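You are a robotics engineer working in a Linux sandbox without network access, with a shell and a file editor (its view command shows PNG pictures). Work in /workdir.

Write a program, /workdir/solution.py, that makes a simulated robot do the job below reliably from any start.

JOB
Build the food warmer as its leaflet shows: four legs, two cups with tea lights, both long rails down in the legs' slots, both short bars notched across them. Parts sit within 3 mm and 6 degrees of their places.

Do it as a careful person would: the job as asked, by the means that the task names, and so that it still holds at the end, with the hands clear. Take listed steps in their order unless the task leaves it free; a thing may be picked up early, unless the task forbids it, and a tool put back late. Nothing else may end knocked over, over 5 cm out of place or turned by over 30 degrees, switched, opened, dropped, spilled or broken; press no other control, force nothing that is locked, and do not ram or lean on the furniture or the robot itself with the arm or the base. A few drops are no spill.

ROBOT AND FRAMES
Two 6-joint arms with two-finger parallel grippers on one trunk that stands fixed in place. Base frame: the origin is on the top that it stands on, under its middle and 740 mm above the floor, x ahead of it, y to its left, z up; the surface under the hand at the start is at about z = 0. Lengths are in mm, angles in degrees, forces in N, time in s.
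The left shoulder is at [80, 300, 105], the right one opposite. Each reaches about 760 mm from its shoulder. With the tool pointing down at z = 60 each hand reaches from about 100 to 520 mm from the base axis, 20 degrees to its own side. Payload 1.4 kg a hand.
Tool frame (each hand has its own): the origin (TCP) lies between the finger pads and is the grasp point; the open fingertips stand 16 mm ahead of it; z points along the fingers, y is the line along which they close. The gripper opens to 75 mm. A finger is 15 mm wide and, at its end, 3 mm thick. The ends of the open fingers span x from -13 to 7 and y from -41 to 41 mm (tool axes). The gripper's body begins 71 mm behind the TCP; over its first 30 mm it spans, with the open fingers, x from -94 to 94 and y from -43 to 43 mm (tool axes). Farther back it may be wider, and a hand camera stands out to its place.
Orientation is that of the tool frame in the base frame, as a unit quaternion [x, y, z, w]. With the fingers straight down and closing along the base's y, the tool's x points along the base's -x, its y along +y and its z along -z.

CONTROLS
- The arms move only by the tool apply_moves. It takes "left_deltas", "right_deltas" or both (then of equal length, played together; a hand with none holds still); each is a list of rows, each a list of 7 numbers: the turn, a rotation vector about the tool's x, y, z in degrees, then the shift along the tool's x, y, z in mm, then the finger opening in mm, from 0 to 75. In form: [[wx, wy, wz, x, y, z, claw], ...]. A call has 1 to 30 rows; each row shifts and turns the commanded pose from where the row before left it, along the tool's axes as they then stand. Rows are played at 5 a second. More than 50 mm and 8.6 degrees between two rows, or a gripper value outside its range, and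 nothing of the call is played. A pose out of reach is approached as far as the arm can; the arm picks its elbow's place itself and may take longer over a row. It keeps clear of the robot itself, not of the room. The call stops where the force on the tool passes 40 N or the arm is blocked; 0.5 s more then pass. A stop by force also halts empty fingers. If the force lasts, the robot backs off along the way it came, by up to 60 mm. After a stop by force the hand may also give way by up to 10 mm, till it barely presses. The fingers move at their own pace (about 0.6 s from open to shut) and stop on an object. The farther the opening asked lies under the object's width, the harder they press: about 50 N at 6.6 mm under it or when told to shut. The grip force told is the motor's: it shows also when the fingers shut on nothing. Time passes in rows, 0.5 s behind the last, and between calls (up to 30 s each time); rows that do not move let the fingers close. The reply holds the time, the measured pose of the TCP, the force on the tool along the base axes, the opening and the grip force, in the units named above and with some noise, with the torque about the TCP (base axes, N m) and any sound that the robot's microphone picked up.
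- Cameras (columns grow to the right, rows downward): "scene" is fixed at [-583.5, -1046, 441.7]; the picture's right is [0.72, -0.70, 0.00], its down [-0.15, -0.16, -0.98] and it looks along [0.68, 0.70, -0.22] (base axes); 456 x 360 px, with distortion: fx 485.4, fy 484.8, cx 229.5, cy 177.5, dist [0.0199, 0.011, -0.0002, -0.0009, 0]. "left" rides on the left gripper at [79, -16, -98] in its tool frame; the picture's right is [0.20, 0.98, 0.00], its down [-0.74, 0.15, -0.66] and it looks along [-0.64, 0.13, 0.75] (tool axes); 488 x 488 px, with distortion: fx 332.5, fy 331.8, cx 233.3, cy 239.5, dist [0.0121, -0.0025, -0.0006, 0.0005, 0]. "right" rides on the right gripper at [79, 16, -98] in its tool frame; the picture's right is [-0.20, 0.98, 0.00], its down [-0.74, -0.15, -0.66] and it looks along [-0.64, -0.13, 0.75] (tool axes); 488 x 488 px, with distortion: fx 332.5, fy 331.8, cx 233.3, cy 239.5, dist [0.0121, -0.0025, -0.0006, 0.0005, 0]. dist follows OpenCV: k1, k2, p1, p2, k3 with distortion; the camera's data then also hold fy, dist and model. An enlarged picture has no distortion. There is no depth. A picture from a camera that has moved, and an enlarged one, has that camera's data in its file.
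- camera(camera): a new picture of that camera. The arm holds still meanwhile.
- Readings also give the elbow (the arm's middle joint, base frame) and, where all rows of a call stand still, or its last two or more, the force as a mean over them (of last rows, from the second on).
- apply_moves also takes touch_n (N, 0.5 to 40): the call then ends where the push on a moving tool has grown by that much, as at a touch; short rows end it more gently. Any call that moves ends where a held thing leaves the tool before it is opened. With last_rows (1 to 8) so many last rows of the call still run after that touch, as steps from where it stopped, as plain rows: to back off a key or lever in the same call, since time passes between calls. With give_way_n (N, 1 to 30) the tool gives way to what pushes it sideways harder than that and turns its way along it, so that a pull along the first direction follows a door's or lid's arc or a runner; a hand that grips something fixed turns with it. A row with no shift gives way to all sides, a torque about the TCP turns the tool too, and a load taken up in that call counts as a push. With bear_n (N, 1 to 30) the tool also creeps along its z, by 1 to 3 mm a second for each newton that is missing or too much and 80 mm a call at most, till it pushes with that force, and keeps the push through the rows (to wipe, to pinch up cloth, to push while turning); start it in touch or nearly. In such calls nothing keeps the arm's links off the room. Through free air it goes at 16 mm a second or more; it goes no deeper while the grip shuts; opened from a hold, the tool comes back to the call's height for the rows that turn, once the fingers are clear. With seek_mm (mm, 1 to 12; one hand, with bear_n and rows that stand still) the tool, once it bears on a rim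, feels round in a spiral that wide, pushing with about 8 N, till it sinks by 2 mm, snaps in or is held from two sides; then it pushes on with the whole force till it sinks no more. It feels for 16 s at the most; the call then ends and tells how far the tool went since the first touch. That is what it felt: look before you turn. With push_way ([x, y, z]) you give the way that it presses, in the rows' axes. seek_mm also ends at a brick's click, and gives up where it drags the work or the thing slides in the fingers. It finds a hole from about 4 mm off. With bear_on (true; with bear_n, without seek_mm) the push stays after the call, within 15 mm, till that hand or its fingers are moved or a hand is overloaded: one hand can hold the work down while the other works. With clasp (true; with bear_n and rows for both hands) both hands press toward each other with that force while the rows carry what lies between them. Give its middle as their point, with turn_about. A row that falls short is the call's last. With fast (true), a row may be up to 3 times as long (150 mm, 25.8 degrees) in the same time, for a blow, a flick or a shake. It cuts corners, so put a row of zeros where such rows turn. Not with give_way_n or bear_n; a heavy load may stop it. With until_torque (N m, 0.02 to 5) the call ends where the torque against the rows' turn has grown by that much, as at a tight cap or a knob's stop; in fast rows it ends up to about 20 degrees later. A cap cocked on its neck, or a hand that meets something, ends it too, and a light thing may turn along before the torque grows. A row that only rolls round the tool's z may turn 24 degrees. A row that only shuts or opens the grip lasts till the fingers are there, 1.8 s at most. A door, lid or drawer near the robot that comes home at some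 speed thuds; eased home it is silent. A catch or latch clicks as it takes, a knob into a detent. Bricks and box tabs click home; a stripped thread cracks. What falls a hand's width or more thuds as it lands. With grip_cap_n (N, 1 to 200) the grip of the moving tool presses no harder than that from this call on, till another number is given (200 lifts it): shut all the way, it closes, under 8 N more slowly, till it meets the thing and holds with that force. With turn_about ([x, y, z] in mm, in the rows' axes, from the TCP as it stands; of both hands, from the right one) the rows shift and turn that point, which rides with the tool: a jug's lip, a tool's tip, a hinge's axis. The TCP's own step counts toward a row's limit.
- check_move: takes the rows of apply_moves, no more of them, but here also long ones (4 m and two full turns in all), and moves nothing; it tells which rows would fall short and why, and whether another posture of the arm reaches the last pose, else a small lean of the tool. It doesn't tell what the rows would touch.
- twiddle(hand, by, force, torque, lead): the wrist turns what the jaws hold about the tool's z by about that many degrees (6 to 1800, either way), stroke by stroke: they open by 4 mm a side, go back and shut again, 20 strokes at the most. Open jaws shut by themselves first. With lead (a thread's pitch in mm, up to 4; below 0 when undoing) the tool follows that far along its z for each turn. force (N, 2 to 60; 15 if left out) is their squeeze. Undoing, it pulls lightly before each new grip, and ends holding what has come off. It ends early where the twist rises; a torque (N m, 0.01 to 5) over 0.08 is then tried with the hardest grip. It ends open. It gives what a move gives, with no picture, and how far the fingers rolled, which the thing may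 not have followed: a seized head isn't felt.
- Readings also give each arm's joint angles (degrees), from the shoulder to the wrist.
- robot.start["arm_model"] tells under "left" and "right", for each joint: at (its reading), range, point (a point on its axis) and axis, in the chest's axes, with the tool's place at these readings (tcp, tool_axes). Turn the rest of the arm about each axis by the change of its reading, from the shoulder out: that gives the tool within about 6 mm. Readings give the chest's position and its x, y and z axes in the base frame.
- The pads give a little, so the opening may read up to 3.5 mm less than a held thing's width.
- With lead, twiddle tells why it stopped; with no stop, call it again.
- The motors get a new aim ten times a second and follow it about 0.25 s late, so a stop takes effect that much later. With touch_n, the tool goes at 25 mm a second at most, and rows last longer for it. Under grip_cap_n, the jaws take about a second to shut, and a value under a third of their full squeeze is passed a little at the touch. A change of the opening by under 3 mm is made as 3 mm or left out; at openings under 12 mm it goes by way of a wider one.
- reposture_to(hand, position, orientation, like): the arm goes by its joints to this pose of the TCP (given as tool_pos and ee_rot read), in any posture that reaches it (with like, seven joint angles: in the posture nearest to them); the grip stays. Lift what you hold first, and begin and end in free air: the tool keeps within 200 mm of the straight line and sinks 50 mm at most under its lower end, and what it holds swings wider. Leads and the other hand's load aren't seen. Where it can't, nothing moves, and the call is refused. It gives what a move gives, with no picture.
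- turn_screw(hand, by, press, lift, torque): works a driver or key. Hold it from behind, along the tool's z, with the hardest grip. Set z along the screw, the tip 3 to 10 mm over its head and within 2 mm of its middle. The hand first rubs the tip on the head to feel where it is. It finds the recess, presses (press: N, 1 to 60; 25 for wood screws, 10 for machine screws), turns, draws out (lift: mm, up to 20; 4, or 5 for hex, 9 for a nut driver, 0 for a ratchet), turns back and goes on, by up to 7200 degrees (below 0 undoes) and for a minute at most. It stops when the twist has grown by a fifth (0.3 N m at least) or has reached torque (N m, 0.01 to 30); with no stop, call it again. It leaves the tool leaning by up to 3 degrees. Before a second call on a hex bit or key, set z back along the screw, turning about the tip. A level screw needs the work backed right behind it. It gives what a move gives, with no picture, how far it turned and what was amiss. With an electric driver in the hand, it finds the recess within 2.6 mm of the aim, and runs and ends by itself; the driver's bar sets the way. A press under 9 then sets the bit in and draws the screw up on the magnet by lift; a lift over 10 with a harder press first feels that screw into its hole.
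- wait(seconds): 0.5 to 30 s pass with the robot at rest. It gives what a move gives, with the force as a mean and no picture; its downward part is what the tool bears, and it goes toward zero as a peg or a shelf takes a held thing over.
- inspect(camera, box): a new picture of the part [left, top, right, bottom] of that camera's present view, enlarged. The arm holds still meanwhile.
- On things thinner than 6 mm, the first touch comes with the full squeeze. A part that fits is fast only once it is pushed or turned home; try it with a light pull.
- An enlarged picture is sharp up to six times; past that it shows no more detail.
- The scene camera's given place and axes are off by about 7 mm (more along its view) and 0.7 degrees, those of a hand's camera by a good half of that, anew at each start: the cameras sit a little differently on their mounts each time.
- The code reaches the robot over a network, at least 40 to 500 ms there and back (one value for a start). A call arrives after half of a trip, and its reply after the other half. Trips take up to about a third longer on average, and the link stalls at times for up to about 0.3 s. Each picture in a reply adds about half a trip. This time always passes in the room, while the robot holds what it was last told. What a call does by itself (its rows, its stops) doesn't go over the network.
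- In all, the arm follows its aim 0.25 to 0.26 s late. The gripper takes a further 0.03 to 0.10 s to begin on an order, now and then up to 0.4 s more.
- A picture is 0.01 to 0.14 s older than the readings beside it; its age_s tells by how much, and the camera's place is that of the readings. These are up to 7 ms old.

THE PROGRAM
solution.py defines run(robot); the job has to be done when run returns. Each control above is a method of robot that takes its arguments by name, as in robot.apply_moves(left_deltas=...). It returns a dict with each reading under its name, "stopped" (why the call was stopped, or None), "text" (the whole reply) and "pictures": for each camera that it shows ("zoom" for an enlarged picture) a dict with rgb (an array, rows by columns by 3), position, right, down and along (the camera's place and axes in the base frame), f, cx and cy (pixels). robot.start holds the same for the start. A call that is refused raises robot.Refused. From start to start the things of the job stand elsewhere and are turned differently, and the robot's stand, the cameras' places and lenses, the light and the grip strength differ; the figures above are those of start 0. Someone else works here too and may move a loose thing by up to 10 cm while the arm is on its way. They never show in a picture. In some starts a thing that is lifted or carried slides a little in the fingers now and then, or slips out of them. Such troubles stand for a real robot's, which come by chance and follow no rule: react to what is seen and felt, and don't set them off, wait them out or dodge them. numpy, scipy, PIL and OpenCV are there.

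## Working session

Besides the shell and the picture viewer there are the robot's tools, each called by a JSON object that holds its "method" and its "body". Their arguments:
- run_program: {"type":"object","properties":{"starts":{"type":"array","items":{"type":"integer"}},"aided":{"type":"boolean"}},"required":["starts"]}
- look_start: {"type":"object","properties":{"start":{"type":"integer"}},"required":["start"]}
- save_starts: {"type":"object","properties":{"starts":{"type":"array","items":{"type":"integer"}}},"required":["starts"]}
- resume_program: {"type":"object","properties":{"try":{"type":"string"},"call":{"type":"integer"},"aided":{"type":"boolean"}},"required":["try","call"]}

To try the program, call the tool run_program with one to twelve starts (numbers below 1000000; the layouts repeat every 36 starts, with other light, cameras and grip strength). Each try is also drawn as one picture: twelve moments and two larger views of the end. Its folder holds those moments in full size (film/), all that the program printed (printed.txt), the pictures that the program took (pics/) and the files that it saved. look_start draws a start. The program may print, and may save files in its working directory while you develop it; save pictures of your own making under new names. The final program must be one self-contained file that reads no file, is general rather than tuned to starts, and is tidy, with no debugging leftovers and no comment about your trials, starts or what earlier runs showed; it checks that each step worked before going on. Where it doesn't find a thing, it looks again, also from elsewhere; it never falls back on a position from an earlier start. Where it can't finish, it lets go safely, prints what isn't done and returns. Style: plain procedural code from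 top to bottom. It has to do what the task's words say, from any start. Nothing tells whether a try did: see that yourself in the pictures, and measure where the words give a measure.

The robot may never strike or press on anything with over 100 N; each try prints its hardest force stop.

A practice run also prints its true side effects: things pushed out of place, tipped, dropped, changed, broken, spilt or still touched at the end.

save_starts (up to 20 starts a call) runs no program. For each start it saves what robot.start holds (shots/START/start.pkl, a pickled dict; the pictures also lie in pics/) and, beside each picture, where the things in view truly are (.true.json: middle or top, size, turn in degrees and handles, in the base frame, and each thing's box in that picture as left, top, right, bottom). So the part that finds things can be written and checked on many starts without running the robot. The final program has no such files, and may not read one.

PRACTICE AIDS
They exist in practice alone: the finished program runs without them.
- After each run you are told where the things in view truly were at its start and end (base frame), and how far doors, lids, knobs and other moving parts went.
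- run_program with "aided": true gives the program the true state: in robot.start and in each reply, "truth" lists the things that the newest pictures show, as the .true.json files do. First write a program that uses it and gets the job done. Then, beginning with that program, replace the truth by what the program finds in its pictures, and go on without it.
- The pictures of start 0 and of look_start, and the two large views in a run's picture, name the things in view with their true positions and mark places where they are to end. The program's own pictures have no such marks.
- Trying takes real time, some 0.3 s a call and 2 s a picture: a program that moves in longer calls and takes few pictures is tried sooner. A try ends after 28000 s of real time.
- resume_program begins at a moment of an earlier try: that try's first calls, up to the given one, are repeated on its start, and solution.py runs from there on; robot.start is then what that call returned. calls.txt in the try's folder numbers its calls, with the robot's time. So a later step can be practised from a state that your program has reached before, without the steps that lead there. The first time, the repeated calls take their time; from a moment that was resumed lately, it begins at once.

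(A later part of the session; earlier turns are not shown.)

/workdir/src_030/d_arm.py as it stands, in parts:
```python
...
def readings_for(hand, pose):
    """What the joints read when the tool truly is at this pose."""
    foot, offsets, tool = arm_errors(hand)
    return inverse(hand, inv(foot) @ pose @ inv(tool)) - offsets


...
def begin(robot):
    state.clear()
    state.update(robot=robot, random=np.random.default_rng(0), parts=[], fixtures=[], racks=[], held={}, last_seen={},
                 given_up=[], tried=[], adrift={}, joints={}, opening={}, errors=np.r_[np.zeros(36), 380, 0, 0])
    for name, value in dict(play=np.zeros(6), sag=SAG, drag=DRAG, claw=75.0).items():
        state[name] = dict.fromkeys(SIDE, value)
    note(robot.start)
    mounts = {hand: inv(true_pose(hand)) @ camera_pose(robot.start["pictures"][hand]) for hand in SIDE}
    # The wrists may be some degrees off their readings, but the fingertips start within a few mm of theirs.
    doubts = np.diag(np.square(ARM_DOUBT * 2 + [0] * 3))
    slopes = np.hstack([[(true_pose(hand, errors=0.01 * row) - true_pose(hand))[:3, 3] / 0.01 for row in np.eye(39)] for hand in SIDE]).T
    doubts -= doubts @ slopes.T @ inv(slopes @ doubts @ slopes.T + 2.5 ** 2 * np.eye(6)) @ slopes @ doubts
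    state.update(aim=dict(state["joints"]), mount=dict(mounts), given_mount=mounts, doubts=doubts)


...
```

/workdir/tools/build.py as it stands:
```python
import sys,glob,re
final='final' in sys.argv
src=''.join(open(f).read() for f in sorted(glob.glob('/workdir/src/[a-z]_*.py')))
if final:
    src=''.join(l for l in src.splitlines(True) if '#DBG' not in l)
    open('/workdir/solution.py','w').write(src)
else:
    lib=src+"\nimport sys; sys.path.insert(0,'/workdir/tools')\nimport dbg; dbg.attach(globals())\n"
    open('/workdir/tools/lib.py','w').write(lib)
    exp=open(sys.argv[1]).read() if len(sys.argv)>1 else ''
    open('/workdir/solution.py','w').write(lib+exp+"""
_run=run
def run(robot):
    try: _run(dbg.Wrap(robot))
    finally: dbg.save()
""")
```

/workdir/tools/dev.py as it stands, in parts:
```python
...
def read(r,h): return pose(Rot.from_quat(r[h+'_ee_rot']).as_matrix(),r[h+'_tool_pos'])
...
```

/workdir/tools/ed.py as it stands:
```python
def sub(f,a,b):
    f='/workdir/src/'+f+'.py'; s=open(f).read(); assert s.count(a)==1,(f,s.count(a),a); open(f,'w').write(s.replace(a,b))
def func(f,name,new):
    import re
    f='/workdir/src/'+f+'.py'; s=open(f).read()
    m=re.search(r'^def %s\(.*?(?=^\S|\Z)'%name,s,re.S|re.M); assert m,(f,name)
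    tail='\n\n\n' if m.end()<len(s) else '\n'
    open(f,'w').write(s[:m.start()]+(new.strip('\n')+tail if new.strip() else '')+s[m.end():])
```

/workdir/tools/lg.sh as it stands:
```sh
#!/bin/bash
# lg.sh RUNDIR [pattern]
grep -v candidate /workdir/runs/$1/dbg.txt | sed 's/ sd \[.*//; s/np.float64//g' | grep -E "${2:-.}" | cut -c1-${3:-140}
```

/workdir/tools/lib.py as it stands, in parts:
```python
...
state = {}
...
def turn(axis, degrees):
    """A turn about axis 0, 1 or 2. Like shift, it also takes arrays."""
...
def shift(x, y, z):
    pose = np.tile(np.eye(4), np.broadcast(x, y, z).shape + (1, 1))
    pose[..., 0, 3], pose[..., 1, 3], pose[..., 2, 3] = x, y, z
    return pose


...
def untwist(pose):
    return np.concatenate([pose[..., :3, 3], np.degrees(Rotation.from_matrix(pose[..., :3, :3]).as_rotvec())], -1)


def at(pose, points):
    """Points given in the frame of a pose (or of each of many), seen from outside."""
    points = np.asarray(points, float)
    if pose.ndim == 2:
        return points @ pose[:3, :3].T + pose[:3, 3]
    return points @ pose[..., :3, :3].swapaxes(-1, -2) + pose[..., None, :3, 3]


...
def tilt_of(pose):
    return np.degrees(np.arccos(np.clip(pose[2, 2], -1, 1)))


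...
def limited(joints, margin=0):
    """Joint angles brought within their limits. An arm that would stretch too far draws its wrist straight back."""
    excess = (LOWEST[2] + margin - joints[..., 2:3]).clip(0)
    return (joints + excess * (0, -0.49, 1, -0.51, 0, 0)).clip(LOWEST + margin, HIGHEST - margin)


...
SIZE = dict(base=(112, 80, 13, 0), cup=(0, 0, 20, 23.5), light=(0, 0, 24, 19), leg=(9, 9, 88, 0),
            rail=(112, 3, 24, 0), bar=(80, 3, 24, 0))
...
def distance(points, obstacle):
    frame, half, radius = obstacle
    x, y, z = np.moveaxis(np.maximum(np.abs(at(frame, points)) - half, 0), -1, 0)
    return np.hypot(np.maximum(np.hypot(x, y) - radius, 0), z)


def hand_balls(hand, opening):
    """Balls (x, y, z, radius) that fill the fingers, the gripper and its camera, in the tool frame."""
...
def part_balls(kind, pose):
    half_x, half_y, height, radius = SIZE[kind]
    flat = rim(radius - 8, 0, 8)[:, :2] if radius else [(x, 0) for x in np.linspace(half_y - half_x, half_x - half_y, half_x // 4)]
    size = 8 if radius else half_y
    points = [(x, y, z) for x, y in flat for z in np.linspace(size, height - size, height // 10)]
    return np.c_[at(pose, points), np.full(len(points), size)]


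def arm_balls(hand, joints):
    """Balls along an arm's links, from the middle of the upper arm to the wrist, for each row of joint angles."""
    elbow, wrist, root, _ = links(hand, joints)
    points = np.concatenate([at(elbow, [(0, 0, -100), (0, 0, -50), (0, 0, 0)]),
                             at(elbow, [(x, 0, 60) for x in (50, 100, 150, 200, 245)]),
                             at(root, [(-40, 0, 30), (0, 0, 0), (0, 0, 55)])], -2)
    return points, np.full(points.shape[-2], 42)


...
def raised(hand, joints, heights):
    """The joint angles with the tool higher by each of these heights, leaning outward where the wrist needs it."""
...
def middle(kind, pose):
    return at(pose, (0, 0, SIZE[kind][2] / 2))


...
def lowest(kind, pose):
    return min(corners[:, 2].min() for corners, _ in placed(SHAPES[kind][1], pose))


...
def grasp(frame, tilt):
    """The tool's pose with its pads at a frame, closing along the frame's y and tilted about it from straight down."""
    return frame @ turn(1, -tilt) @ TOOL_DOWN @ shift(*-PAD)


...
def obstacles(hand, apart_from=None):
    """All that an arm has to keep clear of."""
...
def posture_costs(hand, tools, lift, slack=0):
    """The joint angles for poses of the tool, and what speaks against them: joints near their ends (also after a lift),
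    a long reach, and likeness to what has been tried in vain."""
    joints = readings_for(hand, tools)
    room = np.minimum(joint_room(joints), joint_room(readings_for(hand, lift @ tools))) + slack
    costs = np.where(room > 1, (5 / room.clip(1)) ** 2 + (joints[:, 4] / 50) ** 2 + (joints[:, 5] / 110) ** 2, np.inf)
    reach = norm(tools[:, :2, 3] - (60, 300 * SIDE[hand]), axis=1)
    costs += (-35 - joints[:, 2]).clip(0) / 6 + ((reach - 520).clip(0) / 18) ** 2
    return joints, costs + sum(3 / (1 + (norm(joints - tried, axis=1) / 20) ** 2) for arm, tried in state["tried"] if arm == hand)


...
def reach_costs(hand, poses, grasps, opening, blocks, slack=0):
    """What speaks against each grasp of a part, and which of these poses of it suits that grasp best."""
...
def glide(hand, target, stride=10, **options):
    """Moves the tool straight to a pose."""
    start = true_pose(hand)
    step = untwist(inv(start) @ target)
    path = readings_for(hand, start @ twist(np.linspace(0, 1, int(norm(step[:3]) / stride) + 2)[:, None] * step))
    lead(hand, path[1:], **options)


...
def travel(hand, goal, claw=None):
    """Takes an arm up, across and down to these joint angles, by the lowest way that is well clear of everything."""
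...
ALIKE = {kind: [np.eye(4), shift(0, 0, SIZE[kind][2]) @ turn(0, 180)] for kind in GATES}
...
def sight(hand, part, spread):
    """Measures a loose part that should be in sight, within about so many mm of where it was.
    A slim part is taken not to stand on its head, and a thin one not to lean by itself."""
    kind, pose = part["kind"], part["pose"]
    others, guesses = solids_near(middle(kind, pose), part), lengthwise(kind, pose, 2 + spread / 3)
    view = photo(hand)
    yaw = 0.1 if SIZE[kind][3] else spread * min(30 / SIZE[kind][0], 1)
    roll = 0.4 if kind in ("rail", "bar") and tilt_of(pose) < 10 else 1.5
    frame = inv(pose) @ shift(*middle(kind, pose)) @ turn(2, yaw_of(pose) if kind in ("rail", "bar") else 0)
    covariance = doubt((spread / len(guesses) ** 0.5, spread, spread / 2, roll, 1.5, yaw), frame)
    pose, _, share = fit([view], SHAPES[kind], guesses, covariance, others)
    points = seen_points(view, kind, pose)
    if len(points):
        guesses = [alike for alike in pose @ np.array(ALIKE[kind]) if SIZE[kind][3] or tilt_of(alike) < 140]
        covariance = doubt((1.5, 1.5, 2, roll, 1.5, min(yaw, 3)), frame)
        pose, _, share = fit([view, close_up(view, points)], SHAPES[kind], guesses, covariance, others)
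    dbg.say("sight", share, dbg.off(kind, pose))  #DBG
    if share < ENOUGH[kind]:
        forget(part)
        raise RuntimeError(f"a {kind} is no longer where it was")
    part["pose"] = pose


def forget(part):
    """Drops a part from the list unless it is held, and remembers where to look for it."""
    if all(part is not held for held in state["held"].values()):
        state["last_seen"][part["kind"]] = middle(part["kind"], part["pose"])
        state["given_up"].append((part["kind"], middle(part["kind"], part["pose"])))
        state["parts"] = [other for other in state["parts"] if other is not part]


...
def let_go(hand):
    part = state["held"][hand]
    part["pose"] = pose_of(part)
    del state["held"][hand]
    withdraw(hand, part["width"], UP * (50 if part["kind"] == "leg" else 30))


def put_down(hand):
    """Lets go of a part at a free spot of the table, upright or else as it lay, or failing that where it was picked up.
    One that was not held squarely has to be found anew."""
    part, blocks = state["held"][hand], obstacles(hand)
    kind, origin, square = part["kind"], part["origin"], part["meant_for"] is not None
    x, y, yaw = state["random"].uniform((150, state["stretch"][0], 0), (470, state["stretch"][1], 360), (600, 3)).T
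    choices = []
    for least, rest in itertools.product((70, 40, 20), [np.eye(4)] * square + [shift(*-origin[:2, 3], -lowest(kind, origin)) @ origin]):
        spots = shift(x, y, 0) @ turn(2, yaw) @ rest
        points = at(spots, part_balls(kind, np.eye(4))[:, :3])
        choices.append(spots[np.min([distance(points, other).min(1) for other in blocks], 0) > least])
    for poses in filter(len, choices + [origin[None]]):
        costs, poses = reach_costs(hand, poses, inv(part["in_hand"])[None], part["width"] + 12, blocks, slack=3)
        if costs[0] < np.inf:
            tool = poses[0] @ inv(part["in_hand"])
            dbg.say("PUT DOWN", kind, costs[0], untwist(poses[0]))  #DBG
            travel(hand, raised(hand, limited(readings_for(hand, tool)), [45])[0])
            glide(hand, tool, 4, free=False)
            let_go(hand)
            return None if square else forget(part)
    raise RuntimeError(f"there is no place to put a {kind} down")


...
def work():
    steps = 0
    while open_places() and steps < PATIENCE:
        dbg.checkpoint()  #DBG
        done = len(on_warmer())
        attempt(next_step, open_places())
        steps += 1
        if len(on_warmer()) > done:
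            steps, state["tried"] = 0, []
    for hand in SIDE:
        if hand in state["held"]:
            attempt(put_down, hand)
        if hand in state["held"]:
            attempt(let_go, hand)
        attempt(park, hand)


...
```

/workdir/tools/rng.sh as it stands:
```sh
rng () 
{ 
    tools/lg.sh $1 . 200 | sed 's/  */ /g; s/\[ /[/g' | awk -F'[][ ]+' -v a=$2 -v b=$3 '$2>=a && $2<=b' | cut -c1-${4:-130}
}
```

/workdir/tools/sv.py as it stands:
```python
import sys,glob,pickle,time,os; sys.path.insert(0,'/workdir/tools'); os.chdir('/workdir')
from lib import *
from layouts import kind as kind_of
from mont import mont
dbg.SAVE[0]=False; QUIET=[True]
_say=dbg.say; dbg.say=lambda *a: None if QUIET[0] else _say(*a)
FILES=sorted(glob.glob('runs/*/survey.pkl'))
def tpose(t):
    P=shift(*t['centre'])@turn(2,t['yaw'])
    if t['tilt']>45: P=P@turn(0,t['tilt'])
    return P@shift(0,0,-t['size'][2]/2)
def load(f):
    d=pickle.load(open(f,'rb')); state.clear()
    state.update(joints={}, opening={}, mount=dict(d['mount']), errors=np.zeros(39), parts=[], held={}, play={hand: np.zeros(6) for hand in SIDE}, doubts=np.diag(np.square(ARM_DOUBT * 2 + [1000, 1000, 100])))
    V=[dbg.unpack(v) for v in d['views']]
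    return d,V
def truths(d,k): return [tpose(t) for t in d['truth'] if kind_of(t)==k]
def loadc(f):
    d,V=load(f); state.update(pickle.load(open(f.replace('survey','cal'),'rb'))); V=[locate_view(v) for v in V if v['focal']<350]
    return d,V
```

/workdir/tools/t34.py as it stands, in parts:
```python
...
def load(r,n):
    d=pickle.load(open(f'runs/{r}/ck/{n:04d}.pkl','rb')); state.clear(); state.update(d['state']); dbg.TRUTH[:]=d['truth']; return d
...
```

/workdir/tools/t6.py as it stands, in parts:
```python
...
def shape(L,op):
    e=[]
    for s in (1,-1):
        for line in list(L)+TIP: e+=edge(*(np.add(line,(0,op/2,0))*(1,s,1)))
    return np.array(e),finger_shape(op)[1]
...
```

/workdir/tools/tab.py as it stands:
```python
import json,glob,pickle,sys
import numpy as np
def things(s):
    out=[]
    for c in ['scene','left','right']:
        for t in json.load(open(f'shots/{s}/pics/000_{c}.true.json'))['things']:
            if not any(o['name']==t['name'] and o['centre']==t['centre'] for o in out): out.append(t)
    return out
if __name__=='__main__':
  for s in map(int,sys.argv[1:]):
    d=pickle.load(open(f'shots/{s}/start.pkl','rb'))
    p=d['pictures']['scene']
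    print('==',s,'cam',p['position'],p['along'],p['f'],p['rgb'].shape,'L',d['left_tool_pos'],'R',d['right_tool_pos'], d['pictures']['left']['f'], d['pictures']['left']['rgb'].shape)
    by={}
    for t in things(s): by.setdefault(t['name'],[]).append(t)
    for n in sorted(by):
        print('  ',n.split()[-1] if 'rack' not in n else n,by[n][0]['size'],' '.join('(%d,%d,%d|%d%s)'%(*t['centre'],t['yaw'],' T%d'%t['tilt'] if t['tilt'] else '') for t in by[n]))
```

```bash
cd /workdir; source tools/rng.sh; rng 034_start64 371 429 200 | grep -vE "\[413 .*fit" | cut -c1-200 | head -70; cat > /tmp/a.py <<'E'
import sys; sys.path.insert(0,'tools')
from t34 import *
for n in (371,400,425,429):
    d=load('034_start64',n)
    for t in d['truth'][-16:]:
        if 'brass leg' in t['name'] and t['centre'][1]>150: print(n,str(t)[:300])
E
python /tmp/a.py
```

```text
[371 770s] fit 344 warmer share 0.67 off [1. 0.37 -0.44 -0.12 -0.33 -0.07]
[371 770s] fit 345 leg share 0.70 off [0.44 0.01 0.21 -0.16 0.15 -0.84]
[371 772s] fit 346 leg share 0.70 off [-1. 0.31 0.99 -0.51 1.8 -0.64]
[371 772s] CHECK leg 0.70 [0.44 0.01 0.21 -0.16 0.15 -0.84] free 0.70 [-0.14 -0.09 0.72 -0.18 0.13 -0.66]
[371 772s] CK 371 placed 6 held []
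[371 772s] jobs leg [('left', 5, (4.6)), ('left', 6, (4.4))]
[371 773s] travel left gap 30 1 1 2 [-1.15 37.65 -40.11 80.02 0.13 -1.35]
[375 779s] fit 347 leg share 0.48 off [8.49 -0.14 2.09 0.24 -0.78 0.28]
[376 782s] fit 348 leg share 0.45 off [0.36 1.68 2.17 1.1 2.65 -2.08]
[376 782s] sight 0.45 leg(521,291) e[3. 3. 3.] y-0 t2
[379 786s] fit 349 leg share 0.50 off [-0.44 -1.43 -0.48 0.04 0.7 -0.06]
[380 788s] fit 350 leg share 0.44 off [-1.54 1.11 -2.02 0.46 2.5 -2.12]
[380 788s] sight 0.44 leg(522,290) e[4. 2. 0.] y-3 t5
[396 803s] settle 15 [3.89 -0.47 -1. 0.02 0.6 0.1 ]
[398 806s] settle 1 [0.45 0.18 -0.16 0.02 0.05 -0.11]
[399 807s] gripped leg 17.70
[400 810s] CK 400 placed 6 held [('left', 'leg')]
[400 810s] travel left gap 30 6 1 1 [-25.62 26.86 -30.36 84.5 -10.22 63.09]
[401 812s] DROP leg left [541.74 290.05 41.25] [541.9, 286.0, 123.1]
[401 812s] TROUBLE the left arm did not get through: FORCED the held thing left the tool
[401 812s] CK 401 placed 6 held [('left', 'leg')]
[402 813s] travel left gap 30 6 1 0 [60. -12. -18. 76. -36. -108.]
[405 818s] CK 405 placed 6 held []
[405 818s] travel left gap 30 0 1 0 [24.16 24.64 -12.98 68.07 -34.77 -101.48]
[407 820s] travel left gap 30 0 1 0 [-12.17 27.58 -31.73 80.36 13.96 48.69]
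[409 824s] travel left gap 30 0 1 0 [-27.34 -6.11 23.22 43.87 34.78 103.31]
[411 827s] travel left gap 30 0 1 0 [-3.46 30.54 -36.61 81.55 4.4 -78.9 ]
[413 863s] PARTS cup(369,82) e[1. 1. 0.] y0 t0 cup(367,2) e[1. -1. 0.] y0 t0 light(367,3) e[1. -1. 0.] y0 t0 leg(310,-47) e[0. -0. -0.] y-1 t0 leg(422,-49) e[1. 0. 0.] y0 t0 rail(417,-278) e[1.
[413 863s] jobs leg [('left', 5, (5.5)), ('left', 6, (4.5))]
[413 863s] travel left gap 30 0 1 0 [-0.83 8.8 10.26 34.31 -1.15 -1.3 ]
[415 876s] fit 399 leg share 0.26 off [-5.21 3.75 -1.77 2.21 -1.37 -2.36]
[416 878s] fit 400 leg share 0.46 off [0.97 3.94 1.05 4.24 -1.74 1.83]
[416 878s] sight 0.46 leg(522,291) e[4. 3. -5.] y0 t7
[419 882s] fit 401 leg share 0.46 off [1.19 1.44 0.1 1.53 -1.34 0.82]
[420 884s] fit 402 leg share 0.46 off [1.56 0.1 -0.09 0.15 -0.98 0.11]
[420 884s] sight 0.46 leg(523,291) e[5. 3. -5.] y1 t9
[421 886s] settle 1 [-0.18 -0.05 0.56 -0.56 -0.41 0.09]
[423 888s] settle 1 [0.33 -0.44 -0.16 0.07 -0.07 -0.02]
[424 890s] gripped leg 17.70
[425 893s] CK 425 placed 6 held [('left', 'leg')]
[425 893s] travel left gap 30 3 1 0 [-15.52 21.43 -19.13 76.95 -33.96 70.46]
[429 901s] fit 403 leg share 0.32 off [-0.23 3.33 -1.58 2.06 -0.22 0.6 ]
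[429 904s] fit 404 leg share 0.59 off [-35.84 0.49 4.56 0.99 35.17 0.56]
[429 904s] SLID leg 0.59 [6.69 -0.26 0.44 -1.12 53.17 0.32]
[429 905s] fit 405 warmer share 0.61 off [-0.03 -0.08 -0.19 0.01 0.14 0.1 ]
[429 905s] CK 429 placed 6 held [('left', 'leg')]
[429 905s] TROUBLE there is no place to put a leg down
[429 905s] CK 429 placed 6 held [('left', 'leg')]
[429 905s] TROUBLE there is no place to put a leg down
[429 905s] CK 429 placed 6 held [('left', 'leg')]
[429 905s] TROUBLE there is no place to put a leg down
[429 905s] CK 429 placed 6 held [('left', 'leg')]
[429 906s] TROUBLE there is no place to put a leg down
[429 906s] CK 429 placed 6 held [('left', 'leg')]
[429 906s] TROUBLE there is no place to put a leg down
[429 906s] CK 429 placed 6 held [('left', 'leg')]
[429 906s] TROUBLE there is no place to put a leg down
[429 906s] CK 429 placed 6 held [('left', 'leg')]
[429 906s] TROUBLE there is no place to put a leg down
[429 906s] CK 429 placed 6 held [('left', 'leg')]
[429 906s] TROUBLE there is no place to put a leg down
[429 906s] CK 429 placed 6 held [('left', 'leg')]
[429 906s] TROUBLE there is no place to put a leg down
[429 906s] CK 429 placed 6 held [('left', 'leg')]
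[429 906s] TROUBLE there is no place to put a leg down
[429 906s] CK 429 placed 6 held [('left', 'leg')]
[429 907s] TROUBLE there is no place to put a leg down
[429 907s] CK 429 placed 6 held [('left', 'leg')]
[429 907s] TROUBLE there is no place to put a leg down
[429 907s] CK 429 placed 6 held [('left', 'leg')]
371 {'name': 'slotted brass leg', 'centre': [495.0, 290.0, 52.0], 'size': [18.0, 18.0, 88.0], 'yaw': -93.0, 'tilt': 18, 'foot_top_z': [8.0, 97.0]}
371 {'name': 'slotted brass leg', 'centre': [518.0, 288.0, 53.0], 'size': [18.0, 18.0, 88.0], 'yaw': -3.0, 'tilt': 11, 'foot_top_z': [8.0, 98.0]}
400 {'name': 'slotted brass leg', 'centre': [495.0, 290.0, 52.0], 'size': [18.0, 18.0, 88.0], 'yaw': -93.0, 'tilt': 18, 'foot_top_z': [8.0, 97.0]}
400 {'name': 'slotted brass leg', 'centre': [518.0, 288.0, 53.0], 'size': [18.0, 18.0, 88.0], 'yaw': -3.0, 'tilt': 11, 'foot_top_z': [8.0, 98.0]}
425 {'name': 'slotted brass leg', 'centre': [505.0, 289.0, 44.0], 'size': [18.0, 18.0, 88.0], 'yaw': -96.0, 'tilt': 58, 'foot_top_z': [13.0, 75.0]}
425 {'name': 'slotted brass leg', 'centre': [615.0, 318.0, 9.0], 'size': [18.0, 18.0, 88.0], 'yaw': -61.0, 'tilt': 90, 'foot_top_z': [0.0, 18.0]}
429 {'name': 'slotted brass leg', 'centre': [615.0, 318.0, 9.0], 'size': [18.0, 18.0, 88.0], 'yaw': -61.0, 'tilt': 90, 'foot_top_z': [0.0, 18.0]}
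```

```bash
cd /workdir; cp -r src src_034; cat > /tmp/e.py <<'E'
import sys; sys.path.insert(0,'tools')
from ed import *
func('j_work','put_down','''def put_down(hand):
    """Lets go of a part at a free spot of the table: upright, or as it lay, or failing that as it hangs in the fingers.
    Then it has to be found anew."""
    part, blocks = state["held"][hand], obstacles(hand)
    kind, tool = part["kind"], inv(part["in_hand"])
    x, y, yaw = state["random"].uniform((150, state["stretch"][0], 0), (470, state["stretch"][1], 360), (600, 3)).T
    rests, hanging = [np.eye(4)] * (part["meant_for"] is not None) + [part["origin"]], grasp(np.eye(4), 10) @ part["in_hand"]
    for least, rest in [*itertools.product((70, 40, 20), rests), (40, hanging), (10, hanging)]:
        low = min(lowest(kind, rest), at(rest @ tool, hand_balls(hand, part["width"])[:, :3])[:, 2].min())
        spots = shift(x, y, -low) @ turn(2, yaw) @ shift(*-middle(kind, rest)[:2], 0) @ rest
        points = at(spots, part_balls(kind, np.eye(4))[:, :3])
        spots = spots[np.min([distance(points, other).min(1) for other in blocks], 0) > least]
        costs, poses = reach_costs(hand, spots, tool[None], part["width"] + 12, blocks, slack=3) if len(spots) else ([np.inf], None)
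        if costs[0] < np.inf:
            dbg.say("PUT DOWN", kind, costs[0], untwist(poses[0]))  #DBG
            travel(hand, raised(hand, limited(readings_for(hand, poses[0] @ tool)), [45])[0])
            glide(hand, poses[0] @ tool, 4, free=False)
            let_go(hand)
            return forget(part)
    raise RuntimeError(f"there is no place to put a {kind} down")
''')
sub('i_look','''        guesses = [alike for alike in pose @ np.array(ALIKE[kind]) if SIZE[kind][3] or tilt_of(alike) < 140]
''','''        guesses = [pose] + [alike for alike in pose @ np.array(ALIKE[kind][1:]) if SIZE[kind][3] or tilt_of(alike) < 140]
''')
sub('i_look','A slim part is taken not to stand on its head, and a thin one not to lean by itself.','A slim part is taken not to have got onto its head, and a thin one not to lean by itself.')
sub('e_room','return points, np.full(points.shape[-2], 42)','return points, np.array([42] * 10 + [56])')
sub('j_work','''        forget(part)
        raise RuntimeError(f"something is in the way to a {kind}")''','''        forget(part)
        state["blocked"].append(tool[:3, 3])
        raise RuntimeError(f"something is in the way to a {kind}")''')
sub('j_work','steps, state["tried"] = 0, []','steps, state["tried"], state["blocked"] = 0, [], []')
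sub('d_arm','tried=[], adrift','tried=[], blocked=[], adrift')
sub('g_plan','''    costs += (-35 - joints[:, 2]).clip(0) / 6 + ((reach - 520).clip(0) / 18) ** 2
''','''    costs += (-35 - joints[:, 2]).clip(0) / 6 + ((reach - 520).clip(0) / 18) ** 2
    costs += sum(8 / (1 + (norm(tools[:, :3, 3] - point, axis=1) / 20) ** 2) for point in state["blocked"])
''')
E
python /tmp/e.py; sed -i 's/state.clear(); state.update(d\[.state.\]);/state.clear(); state.update(d["state"]); state.setdefault("blocked",[]);/' tools/t34.py; cat exp/res.py; cat tools/pl.py | head -40; sed -n 60,72p src/d_arm.py; python tools/build.py exp/res.py
```

```text
def run(robot):
    import glob, os
    best = []
    for f in glob.glob("/workdir/runs/*/ck/*.pkl"):
        n = int(os.path.basename(f)[:4]); d = os.path.dirname(os.path.dirname(f))
        if os.path.exists(d + "/calls.txt"):
            t = [float(l.split()[1]) for l in open(d + "/calls.txt") if l.split()[0] == str(n)]
            if t: best.append((round(abs(t[0] - robot.start["time"]), 1), -os.path.getmtime(f), f))
    print(min(best))
    dbg.restore(robot, min(best)[2])
    work()
from sv import *
from tab import things
LEAF={2:(583,-215),4:(583,-15),5:(583,-215),9:(583,-215),11:(583,-115),15:(583,-215),20:(583,-115),21:(583,-215),22:(533,35),24:(583,-215),26:(583,-215),30:(583,-115),31:(533,-165),32:(583,85),34:(583,-215)}
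EXTRA={13:[(157,211)],14:[(502,52)],17:[(230,263)],20:[(59,449)],21:[(164,439)],6:[(191,199)],32:[(501,375)]}
def setup(s):
    T=things(s); state.clear()
    class R: start=pickle.load(open('shots/%d/start.pkl'%s,'rb'))
    begin(R); state['joints']={h:parked(h) for h in SIDE}; state['aim']=dict(state['joints']); state['play']={h:np.zeros(6) for h in SIDE}
    B=[tpose(t) for t in T if kind_of(t)=='base'][0]; state['errors'][36:]=B[0,3],B[1,3],yaw_of(B)
    state['parts']=[dict(kind=kind_of(t),pose=tpose(t)) for t in T if kind_of(t) in GATES]+[dict(kind='cup',pose=shift(*p,0)) for p in EXTRA.get(s,[])]
    L=[t['centre'][:2] for t in T if kind_of(t)=='leaflet']; L=L[0] if L else LEAF[s]
    lo=min(at(p['pose'],[(SIZE[p['kind']][0]*a,0,0) for a in(1,-1)])[:,1].min() for p in state['parts'])-65
    state['racks']=[block(shift(*p['pose'][:2,3],0)@turn(2,yaw_of(p['pose'])),24,24,28) for p in loose('leg')]
    state['fixtures']=[leaflet_block(shift(L[0]-96,L[1],0)),block(shift(500,lo-300,0),170,300,215),block(shift(300,lo-300,0),100,300,80)]
if __name__=='__main__':
  for s in (map(int,sys.argv[1:]) if len(sys.argv)>1 else range(36)):
    setup(s); out=[]; t0=time.time(); C=[]; dbg.say=lambda *a: C.append(a)
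    out.append('far%.0f'%max(norm(p['pose'][:2,3]-base_pose()[:2,3]) for p in state['parts']))
    out.append('vp%s'%[len(viewpoints(h,base_pose()[:3,3],240,480,6,150)) or -len(viewpoints(h,base_pose()[:3,3],480,700,6,150)) for h in SIDE])
    while open_places():
        pl=open_places(); k=PLACES[pl[0]][0]; job=None
        try: job=choose_job(pl)
        except RuntimeError: pass
        if not job:
            out.append(k+':NONE'); part=(loose(k) or [dict(kind=k)])[0]; place=pl[0]
            if 'pose' not in part: state['parts'].append(part)
        else:
            part,h,P,g,place=job; out.append('%s%s%.0f'%(k[:2],h[0].upper(),max(c[2] for c in C[-1][2]) if C[-1][0]=='jobs' else -C[-1][2][0][1]))
            if place in SIDE: place=pl[0]
        part.update(place=place,on_base=PLACES[place][1])
    print(s,*out,'%.0fs'%(time.time()-t0))
def base_pose(errors=None):
    x, y, yaw = (state["errors"] if errors is None else errors)[36:]
    return shift(x, y, 0) @ turn(2, yaw)


def begin(robot):
    state.clear()
    state.update(robot=robot, random=np.random.default_rng(0), parts=[], fixtures=[], racks=[], held={}, last_seen={},
                 given_up=[], tried=[], blocked=[], adrift={}, joints={}, opening={}, errors=np.r_[np.zeros(36), 380, 0, 0])
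    for name, value in dict(play=np.zeros(6), sag=SAG, drag=DRAG, claw=75.0).items():
        state[name] = dict.fromkeys(SIDE, value)
    note(robot.start)
    mounts = {hand: inv(true_pose(hand)) @ camera_pose(robot.start["pictures"][hand]) for hand in SIDE}
```

```bash
cd /workdir; grep -n "def restore" -A14 tools/dbg.py; cd tools; time python - <<'E' 2>&1 | tail -40
import os; os.chdir('/workdir')
import sys; sys.path.insert(0,'tools'); sys.argv=['pl.py']
exec(open('tools/pl.py').read())
E
```

```text
69:def restore(robot,f):
70-    d=pickle.load(open(f,'rb')); st=G['g']['state']; st.clear(); st.update(d['state'],robot=robot); st.setdefault('given_up',[]); st.setdefault('tried',[]); TRUTH[:]=d['truth']; CALLS[0]=d['calls']; N[0]=d['n']
71-def looked(kind,views,spot=None):
72-    st=G['g']['state']
73-    if SAVE[0]: pickle.dump(dict(kind=kind,spot=spot,views=[pack(v) for v in views],truth=NOW,state={k:v for k,v in st.items() if k not in('robot','reply')}),open('looked_%04d.pkl'%CALLS[0],'wb'))
74-
75-HAZARD=[0]; RNG=[None]; DROPS=[0]
76-def forced(f,kw):
77-    """practice only: lets a held part go in the middle of a move"""
78-    st=G['g']['state']
79-    if RNG[0] is None: RNG[0]=np.random.default_rng(int(abs(st['given_mount']['left'][0,3]+st['errors'][36])*1e4)+CALLS[0])
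80-    for hand,part in st['held'].items():
81-        rows=kw.get(hand+'_deltas')
82-        if rows and rows[0][6]==0 and part.get('dropped',0)<1 and DROPS[0]<HAZARD[1]:
83-            for i,row in enumerate(rows):
0 far346 vp[6, 6] cuR5 cuL5 liL6 liL6 leL5 leL3 leL3 leL3 raL4 raR4 baR4 baL3 1s
1 far339 vp[6, 6] cuL5 cuR5 liL7 liL6 leL14 leL5 leL3 leL3 raL3 raR6 baL5 baR4 1s
2 far412 vp[3, 6] cuL5 cuL5 liL6 liL8 leL4 leL3 leL3 leL3 raL5 raL5 baL3 baR3 1s
3 far383 vp[6, 6] cuL5 cuL5 liL6 liL7 leL4 leL3 leL3 leL3 raR4 raR3 baL3 baR4 1s
4 far373 vp[0, 6] cuL5 cuL7 liL6 liL6 leL4 leL4 leL4 leL3 raL11 raL6 baL4 baL5 1s
5 far333 vp[6, 6] cuL5 cuL5 liL6 liL6 leL4 leL3 leL3 leL3 raL3 raR3 baL3 baL4 1s
6 far313 vp[6, 6] cuR5 cuL6 liR6 liL6 leL4 leL3 leL3 leL3 raR3 raR-19 baL3 baR4 4s
7 far311 vp[6, 6] cuL5 cuR5 liR6 liL6 leL5 leL3 leL3 leL3 raR4 raR4 baL3 baR4 1s
8 far389 vp[6, 6] cuL5 cuL5 liL6 liL8 leL5 leL3 leL3 leL2 raL3 raR5 baL3 baR3 1s
9 far320 vp[6, 6] cuL5 cuL5 liL6 liL7 leL4 leL4 leL4 leL3 raR3 raL4 baL4 baL8 1s
10 far351 vp[6, 6] cuL6 cuL6 liR6 liL6 leL4 leL4 leL3 leL3 raR7 raR4 baR4 baL11 2s
11 far395 vp[6, 6] cuL5 cuL5 liL6 liL6 leL4 leL4 leL3 leL2 raL3 raL3 baL6 baL11 1s
12 far340 vp[6, 6] cuL5 cuR6 liL6 liL6 leL4 leL3 leL3 leL2 raR3 raR5 baL5 baL11 1s
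13 far334 vp[6, 6] cuL6 cuL10 liL6 liR10 leL6 leL3 leL3 leL3 raR4 raL6 baR5 baR4 2s
14 far300 vp[6, 6] cuL5 cuL5 liR6 liL6 leL4 leL3 leL3 leL3 raR5 raR-21 baR4 baL4 2s
15 far387 vp[6, 6] cuL5 cuL5 liL6 liL6 leL4 leL3 leL3 leL3 raR5 raR3 baL3 baL11 1s
16 far365 vp[6, 6] cuL5 cuL5 liL6 liL6 leL4 leL3 leL3 leL3 raR3 raR4 baR4 baR4 2s
17 far321 vp[6, 6] cuL5 cuL5 liL7 liL6 leL16 leL5 leL3 leL3 raR12 raR3 baL10 baR4 10s
18 far365 vp[6, 6] cuL5 cuL6 liL6 liL6 leL7 leL4 leL3 leL2 raR7 raR4 baL4 baR5 1s
19 far329 vp[6, 6] cuL5 cuL15 liL6 liL6 leL4 leL3 leL3 leL2 raR5 raR4 baL4 baR4 1s
20 far378 vp[6, 6] cuL5 cuL8 liL6 liL6 leL4 leL4 leL2 leL3 raL5 raL5 baL9 baL4 1s
21 far371 vp[6, 6] cuL5 cuL5 liL6 liL6 leL4 leL4 leL4 leL5 raL4 raR4 baL3 baR3 1s
22 far410 vp[6, 6] cuL5 cuL13 liL6 liL9 leL4 leL3 leL3 leL3 raL4 raL5 baL4 baL4 1s
23 far366 vp[6, 6] cuL5 cuL8 liR6 liL6 leL4 leL3 leL3 leL2 raR5 raL6 baR4 baR4 2s
24 far408 vp[6, 6] cuL5 cuL11 liL6 liL6 leL4 leL4 leL3 leL3 raL3 raL6 baL10 baL4 1s
25 far345 vp[6, 6] cuL5 cuL6 liL6 liL6 leL5 leL3 leL3 leL2 raL3 raR5 baR5 baR4 2s
26 far508 vp[6, 6] cuL6 cuL8 liL7 liL6 leL22 leL8 leL3 leL3 raL4 raR-19 baL19 baL6 26s
27 far344 vp[6, 6] cuL5 cuL5 liL6 liL6 leL5 leL4 leL3 leL2 raL3 raR9 baL8 baR5 1s
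28 far393 vp[6, 6] cuL5 cup:NONE liL6 light:NONE leL5 leL3 leL3 leL3 raR5 raR5 baR6 baL-28 1s
29 far377 vp[6, 6] cuR5 cuL5 liL6 liL6 leL5 leL3 leL3 leL3 raL4 raR4 baR5 baR4 1s
30 far344 vp[6, 6] cuL5 cuL5 liL6 liL6 leL4 leL4 leL2 leL3 raL3 raL3 baL5 baL6 1s
31 far419 vp[6, 6] cuL5 cuL5 liL6 liL6 leL4 leL3 leL3 leL3 raL3 raL18 baL4 baL4 8s
32 far329 vp[6, 6] cuL6 cuL5 liL6 liL6 leL4 leL4 leL4 leL3 raL4 raL10 baL4 baL4 1s
33 far322 vp[6, 6] cuL5 cuL9 liL6 liL7 leL4 leL3 leL3 leL2 raL7 raR5 baL4 baR4 2s
34 far328 vp[6, 6] cuL5 cuL5 liL6 liL17 leL4 leL3 leL3 leL3 raL3 raR3 baL3 baL7 1s
35 far384 vp[6, 6] cuL5 cup:NONE liL6 liL6 leL4 leL4 leL3 leL3 raR6 raR6 baR4 baL7 1s
real	1m34.897s
user	1m30.835s
sys	0m4.170s
```

```bash
cd /workdir; sed -i "s/st.setdefault('tried',\[\]);/st.setdefault('tried',[]); st.setdefault('blocked',[]);/" tools/dbg.py; sed -i 's/\[42\] \* 10 + \[56\]/[42] * 10 + [42]/' tools/lib.py; python tools/pl.py 14 17 26 28 31 34 35 10 12 15 24; python tools/build.py exp/res.py; grep -n "dbg" solution.py | head -3
```

```text
14 far300 vp[6, 6] cuL5 cuL5 liR6 liL6 leL4 leL3 leL3 leL3 raR5 raR-21 baR4 baL4 3s
17 far321 vp[6, 6] cuL5 cuL5 liL7 liL6 leL16 leL5 leL3 leL3 raR11 raR3 baL10 baR4 10s
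26 far508 vp[6, 6] cuL6 cuL8 liL7 liL6 leL22 leL8 leL3 leL3 raL4 raR-19 baL19 baL6 27s
28 far393 vp[6, 6] cuL5 cup:NONE liL6 light:NONE leL5 leL3 leL3 leL3 raR5 raR5 baR6 baL-28 2s
31 far419 vp[6, 6] cuL5 cuL5 liL6 liL6 leL4 leL3 leL3 leL3 raL3 raL18 baL4 baL4 8s
34 far328 vp[6, 6] cuL5 cuL5 liL6 liL17 leL4 leL3 leL3 leL3 raL3 raR3 baL3 baL7 1s
35 far384 vp[6, 6] cuL5 cup:NONE liL6 liL6 leL4 leL4 leL3 leL3 raR6 raR6 baR4 baL7 2s
10 far351 vp[6, 6] cuL6 cuL6 liR6 liL6 leL4 leL4 leL3 leL3 raR7 raR4 baR4 baL11 2s
12 far340 vp[6, 6] cuL5 cuR6 liL6 liL6 leL4 leL3 leL3 leL2 raR3 raR5 baL5 baR11 2s
15 far387 vp[6, 6] cuL5 cuL5 liL6 liL6 leL4 leL3 leL3 leL3 raR5 raR3 baL3 baL11 2s
24 far408 vp[6, 6] cuL5 cuL11 liL6 liL6 leL4 leL4 leL3 leL3 raL3 raL6 baL10 baL4 1s
473:    dbg.fitted(views, shape, max(best, key=lambda result: result[0])[1:], blockers, guesses[np.argmax([b[0] for b in best])], covariance)  #DBG
504:    dbg.noted(reply)  #DBG
871:        dbg.say("candidate", kind, len(guesses), score, middle(kind, guesses[0]), share, dbg.off(kind, pose))  #DBG
```

{"method": "resume_program", "body": {"try": "034_start64", "call": 429, "aided": true}}

```text
start 64: the program ran to its end; ended at 2446 s after 500 calls; force stops 4, the hardest at 40 N; side effects: none; picture: runs/035_start64/film.png
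truly, at the start (base frame, mm): cast iron warmer base middle [368.0, 42.0, 18.0], turned -91.0 degrees; slotted brass leg middle [448.0, 293.0, 52.0], turned -93.0 degrees; slotted brass leg middle [512.0, 289.0, 52.0], turned -3.0 degrees; slotted brass leg middle [445.0, 229.0, 52.0], turned -3.0 degrees; slotted brass leg middle [508.0, 225.0, 52.0], turned -93.0 degrees; long steel rail middle [357.0, -256.0, 20.0], turned -86.0 degrees; short copper bar middle [277.0, -261.0, 20.0], turned -86.0 degrees; red candle cup middle [251.0, 213.0, 10.0], turned 2.0 degrees; tea light middle [119.0, 24.0, 12.0], turned 150.0 degrees; long steel rail middle [416.0, -275.0, 20.0], turned -104.0 degrees; short copper bar middle [131.0, -272.0, 12.0], turned 92.0 degrees; red candle cup middle [521.0, 89.0, 10.0], turned 62.0 degrees; tea light middle [207.0, -91.0, 12.0], turned -7.0 degrees; leg rack middle [478.0, 259.0, 14.0], turned -93.0 degrees; bar rack middle [337.0, -257.0, 9.0], turned -86.0 degrees; warmer leaflet middle [583.0, -315.0, 133.0], turned -90.0 degrees
truly, at the end (base frame, mm): cast iron warmer base middle [368.0, 42.0, 18.0], turned -91.0 degrees; slotted brass leg middle [633.0, 328.0, 9.0], turned -59.0 degrees; slotted brass leg middle [421.0, -49.0, 57.0], turned -91.0 degrees; long steel rail middle [357.0, -256.0, 20.0], turned -86.0 degrees; short copper bar middle [277.0, -261.0, 20.0], turned -86.0 degrees; long steel rail middle [416.0, -275.0, 20.0], turned -104.0 degrees; short copper bar middle [131.0, -272.0, 12.0], turned 92.0 degrees; red candle cup middle [368.0, 81.0, 23.0], turned 64.0 degrees; square post middle [435.0, -545.0, 104.0], turned -90.0 degrees; square post middle [435.0, -645.0, 104.0], turned -90.0 degrees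; round plunger rod middle [435.0, -595.0, 72.0], turned -90.0 degrees; white nozzle middle [311.0, -486.0, 28.0], turned -90.0 degrees; nozzle cradle middle [321.0, -485.0, 14.0], turned -90.0 degrees; plunger handle middle [342.0, -605.0, 16.0], turned -90.0 degrees; nozzle clip middle [237.0, -620.0, 14.0], turned -90.0 degrees; post rack middle [435.0, -595.0, 20.0], turned -90.0 degrees
truly, parts that move: third window handle turns from 0 (shut) to 90 (open) degrees: 0 at the start, 0 to 0 on the way, 0 at the end; brown pizza box lid flap turns from 90 (shut) to 0 (open) degrees: 0 at the start, 0 to 0 on the way, 0 at the end
(0.0, -1798273869.3044264, '/workdir/runs/034_start64/ck/0429.pkl')
something is in the way to a leg
something is in the way to a leg
something is in the way to a leg
something is in the way to a leg
the left arm did not get through: stopped in row 11 (left hand): the force on the tool passed its limit at 40 N (the readings are from after the stop); the commanded pose is now the measured one
something is in the way to a leg
something is in the way to a leg
a leg is no longer where it was
something is in the way to a leg
the left arm did not get through: stopped in row 14 (left hand): the arm was blocked (hand on something outside); the commanded pose is now the measured one
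the left arm did not get through: stopped in row 4 (left hand): the force on the tool passed its limit at 40 N (the readings are from after the stop); the commanded pose is now the measured one
something is in the way to a leg
something is in the way to a leg
the left arm did not get through: stopped in row 6 (left hand): the force on the tool passed its limit at 40 N (the readings are from after the stop); the commanded pose is now the measured one
something is in the way to a leg
the left arm did not get through: stopped in row 15 (left hand): the force on the tool passed its limit at 40 N (the readings are from after the stop); the commanded pose is now the measured one
something is in the way to a leg
something is in the way to a leg
```

{"method": "resume_program", "body": {"try": "034_start50", "call": 527, "aided": true}}

```text
start 50: the program ran to its end; ended at 1474 s after 192 calls; force stops 0; side effects: none; picture: runs/036_start50/film.png
truly, at the start (base frame, mm): cast iron warmer base middle [308.0, 11.0, 18.0], turned -90.0 degrees; slotted brass leg middle [373.0, 245.0, 52.0], turned -97.0 degrees; slotted brass leg middle [436.0, 237.0, 52.0], turned -7.0 degrees; slotted brass leg middle [365.0, 181.0, 52.0], turned -7.0 degrees; slotted brass leg middle [429.0, 174.0, 52.0], turned -97.0 degrees; long steel rail middle [365.0, -266.0, 20.0], turned -94.0 degrees; short copper bar middle [162.0, -195.0, 12.0], turned 106.0 degrees; red candle cup middle [168.0, 193.0, 10.0], turned -108.0 degrees; tea light middle [248.0, 223.0, 12.0], turned 179.0 degrees; long steel rail middle [449.0, -245.0, 7.0], turned -104.0 degrees; short copper bar middle [325.0, -263.0, 20.0], turned -94.0 degrees; red candle cup middle [503.0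, 60.0, 10.0], turned 173.0 degrees; tea light middle [150.0, 67.0, 12.0], turned 46.0 degrees; bar rack middle [345.0, -265.0, 9.0], turned -94.0 degrees; leg rack middle [401.0, 209.0, 14.0], turned -97.0 degrees; warmer leaflet middle [583.0, -315.0, 133.0], turned -90.0 degrees
truly, at the end (base frame, mm): cast iron warmer base middle [308.0, 11.0, 18.0], turned -90.0 degrees; slotted brass leg middle [363.0, 102.0, 57.0], turned -90.0 degrees; slotted brass leg middle [364.0, -78.0, 57.0], turned -89.0 degrees; slotted brass leg middle [253.0, -79.0, 57.0], turned -90.0 degrees; slotted brass leg middle [251.0, 101.0, 57.0], turned -89.0 degrees; long steel rail middle [364.0, 11.0, 94.0], turned 90.0 degrees; short copper bar middle [308.0, 53.0, 94.0], turned -179.0 degrees; red candle cup middle [308.0, -29.0, 23.0], turned -168.0 degrees; tea light middle [307.0, -29.0, 30.0], turned -179.0 degrees; long steel rail middle [252.0, 10.0, 94.0], turned -89.0 degrees; short copper bar middle [309.0, -31.0, 94.0], turned -179.0 degrees; red candle cup middle [308.0, 51.0, 23.0], turned 132.0 degrees; tea light middle [309.0, 50.0, 30.0], turned 107.0 degrees; square post middle [435.0, -545.0, 104.0], turned -90.0 degrees; square post middle [435.0, -645.0, 104.0], turned -90.0 degrees; round plunger rod middle [435.0, -595.0, 72.0], turned -90.0 degrees
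truly, parts that move: third window handle turns from 0 (shut) to 90 (open) degrees: 0 at the start, 0 to 0 on the way, 0 at the end
(0.0, -1798274049.6321604, '/workdir/runs/034_start50/ck/0527.pkl')
something is in the way to a rail
```

```bash
cd /workdir; tools/lg.sh 035_start64 "TROUBLE|DROP|sight|jobs|detours|clearing|PUT|gripped|SLID|travel left.* [0-9] 1 [1-9]" 200 | sed -n '1,60p'; ls runs/035_start64/film
```

```text
[429  500s] PUT DOWN leg 1.51 [167.37 218.68   8.39   1.14  79.17   0.24]
[459  554s] jobs leg [('left', 5, (15.5)), ('left', 6, (11.4))]
[459  554s] travel left gap 30 0 1 1 [-14.79  27.61  11.35  84.91  -7.78 -13.59]
[463  567s] sight 0.84 leg(208,218) e[-2.  1.  4.] y0 t91
[467  572s] sight 0.85 leg(208,218) e[-2.  1.  4.] y0 t92
[471  577s] gripped leg 17.80
[513  648s] jobs leg []
[513  648s] detours leg [('left', (16.6))]
[513  649s] travel left gap 30 3 1 6 [ -3.57  39.22 -27.3   54.18  14.58 -31.42]
[518  657s] sight 0.65 leg(615,320) e[0. 2. 2.] y-0 t89
[522  663s] sight 0.65 leg(615,319) e[ 0.  1. -1.] y0 t90
[528  669s] TROUBLE something is in the way to a leg
[538  708s] jobs leg []
[538  709s] detours leg [('left', (26.3))]
[541  722s] sight 0.69 leg(615,318) e[-0.  0.  2.] y-0 t90
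[545  728s] sight 0.79 leg(615,319) e[-0.  1. -1.] y-0 t90
[563  747s] TROUBLE something is in the way to a leg
[572  788s] jobs leg []
[572  788s] detours leg [('left', (33.7))]
[575  805s] sight 0.71 leg(614,318) e[-1. -0. -1.] y-0 t90
[575  806s] jobs leg []
[575  806s] detours leg [('left', (35.4))]
[575  807s] travel left gap 30 5 1 4 [ -6.11  30.11 -10.22  39.6   19.65 -31.74]
[580  816s] sight 0.71 leg(614,318) e[-1.  0.  1.] y-0 t90
[584  823s] sight 0.77 leg(615,319) e[-0.  1. -0.] y-0 t90
[595  837s] TROUBLE something is in the way to a leg
[605  880s] jobs leg []
[605  881s] detours leg [('left', (42.0))]
[608  899s] sight 0.73 leg(615,320) e[ 0.  2. -1.] y0 t89
[612  905s] sight 0.80 leg(616,321) e[ 1.  3. -2.] y0 t89
[618  916s] TROUBLE something is in the way to a leg
[628  962s] jobs leg []
[628  962s] detours leg [('left', (51.7))]
[631  980s] sight 0.72 leg(614,318) e[-1. -0.  0.] y-0 t90
[635  987s] sight 0.81 leg(615,321) e[ 0.  3. -2.] y0 t90
[641  998s] TROUBLE the left arm did not get through: stopped in row 11 (left hand): the force on the tool passed its limit at 40 N (the readings are from after the stop); the commanded pose is now th
[644 1004s] jobs leg []
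[644 1004s] detours leg [('left', (51.6))]
[644 1004s] travel left gap 30 0 1 4 [ -1.96  49.   -46.01  68.32  11.16 -31.36]
[648 1012s] sight 0.68 leg(615,317) e[-0. -1.  2.] y-0 t89
[652 1020s] sight 0.76 leg(614,319) e[-1.  1. -1.] y-0 t90
[658 1030s] TROUBLE something is in the way to a leg
[668 1074s] jobs leg []
[668 1074s] detours leg [('left', (58.8))]
[671 1094s] sight 0.68 leg(615,318) e[-0.  0. -0.] y-0 t89
[675 1101s] sight 0.68 leg(617,322) e[ 2.  4. -3.] y0 t89
[681 1113s] TROUBLE something is in the way to a leg
[692 1159s] jobs leg []
[692 1159s] detours leg [('left', (30.1))]
[695 1175s] sight 0.52 leg(585,306) e[-30. -12.  34.] y-76 t112
[695 1175s] jobs leg []
[695 1175s] detours leg [('left', (31.8))]
[698 1181s] sight 0.54 leg(589,304) e[-26. -14.  39.] y-0 t108
[698 1181s] jobs leg []
[698 1181s] detours leg [('left', (35.0))]
[702 1188s] sight 0.43 leg(583,298) e[-32. -20.  35.] y80 t112
[702 1188s] jobs leg []
[702 1188s] detours leg [('left', (34.9))]
[705 1194s] sight 0.44 leg(587,300) e[-28. -18.  36.] y0 t112
[705 1194s] jobs leg []
00_0s.png
01_52s.png
02_113s.png
03_225s.png
04_349s.png
05_542s.png
06_888s.png
07_1091s.png
08_1343s.png
09_1672s.png
10_2058s.png
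11_2446s.png
```

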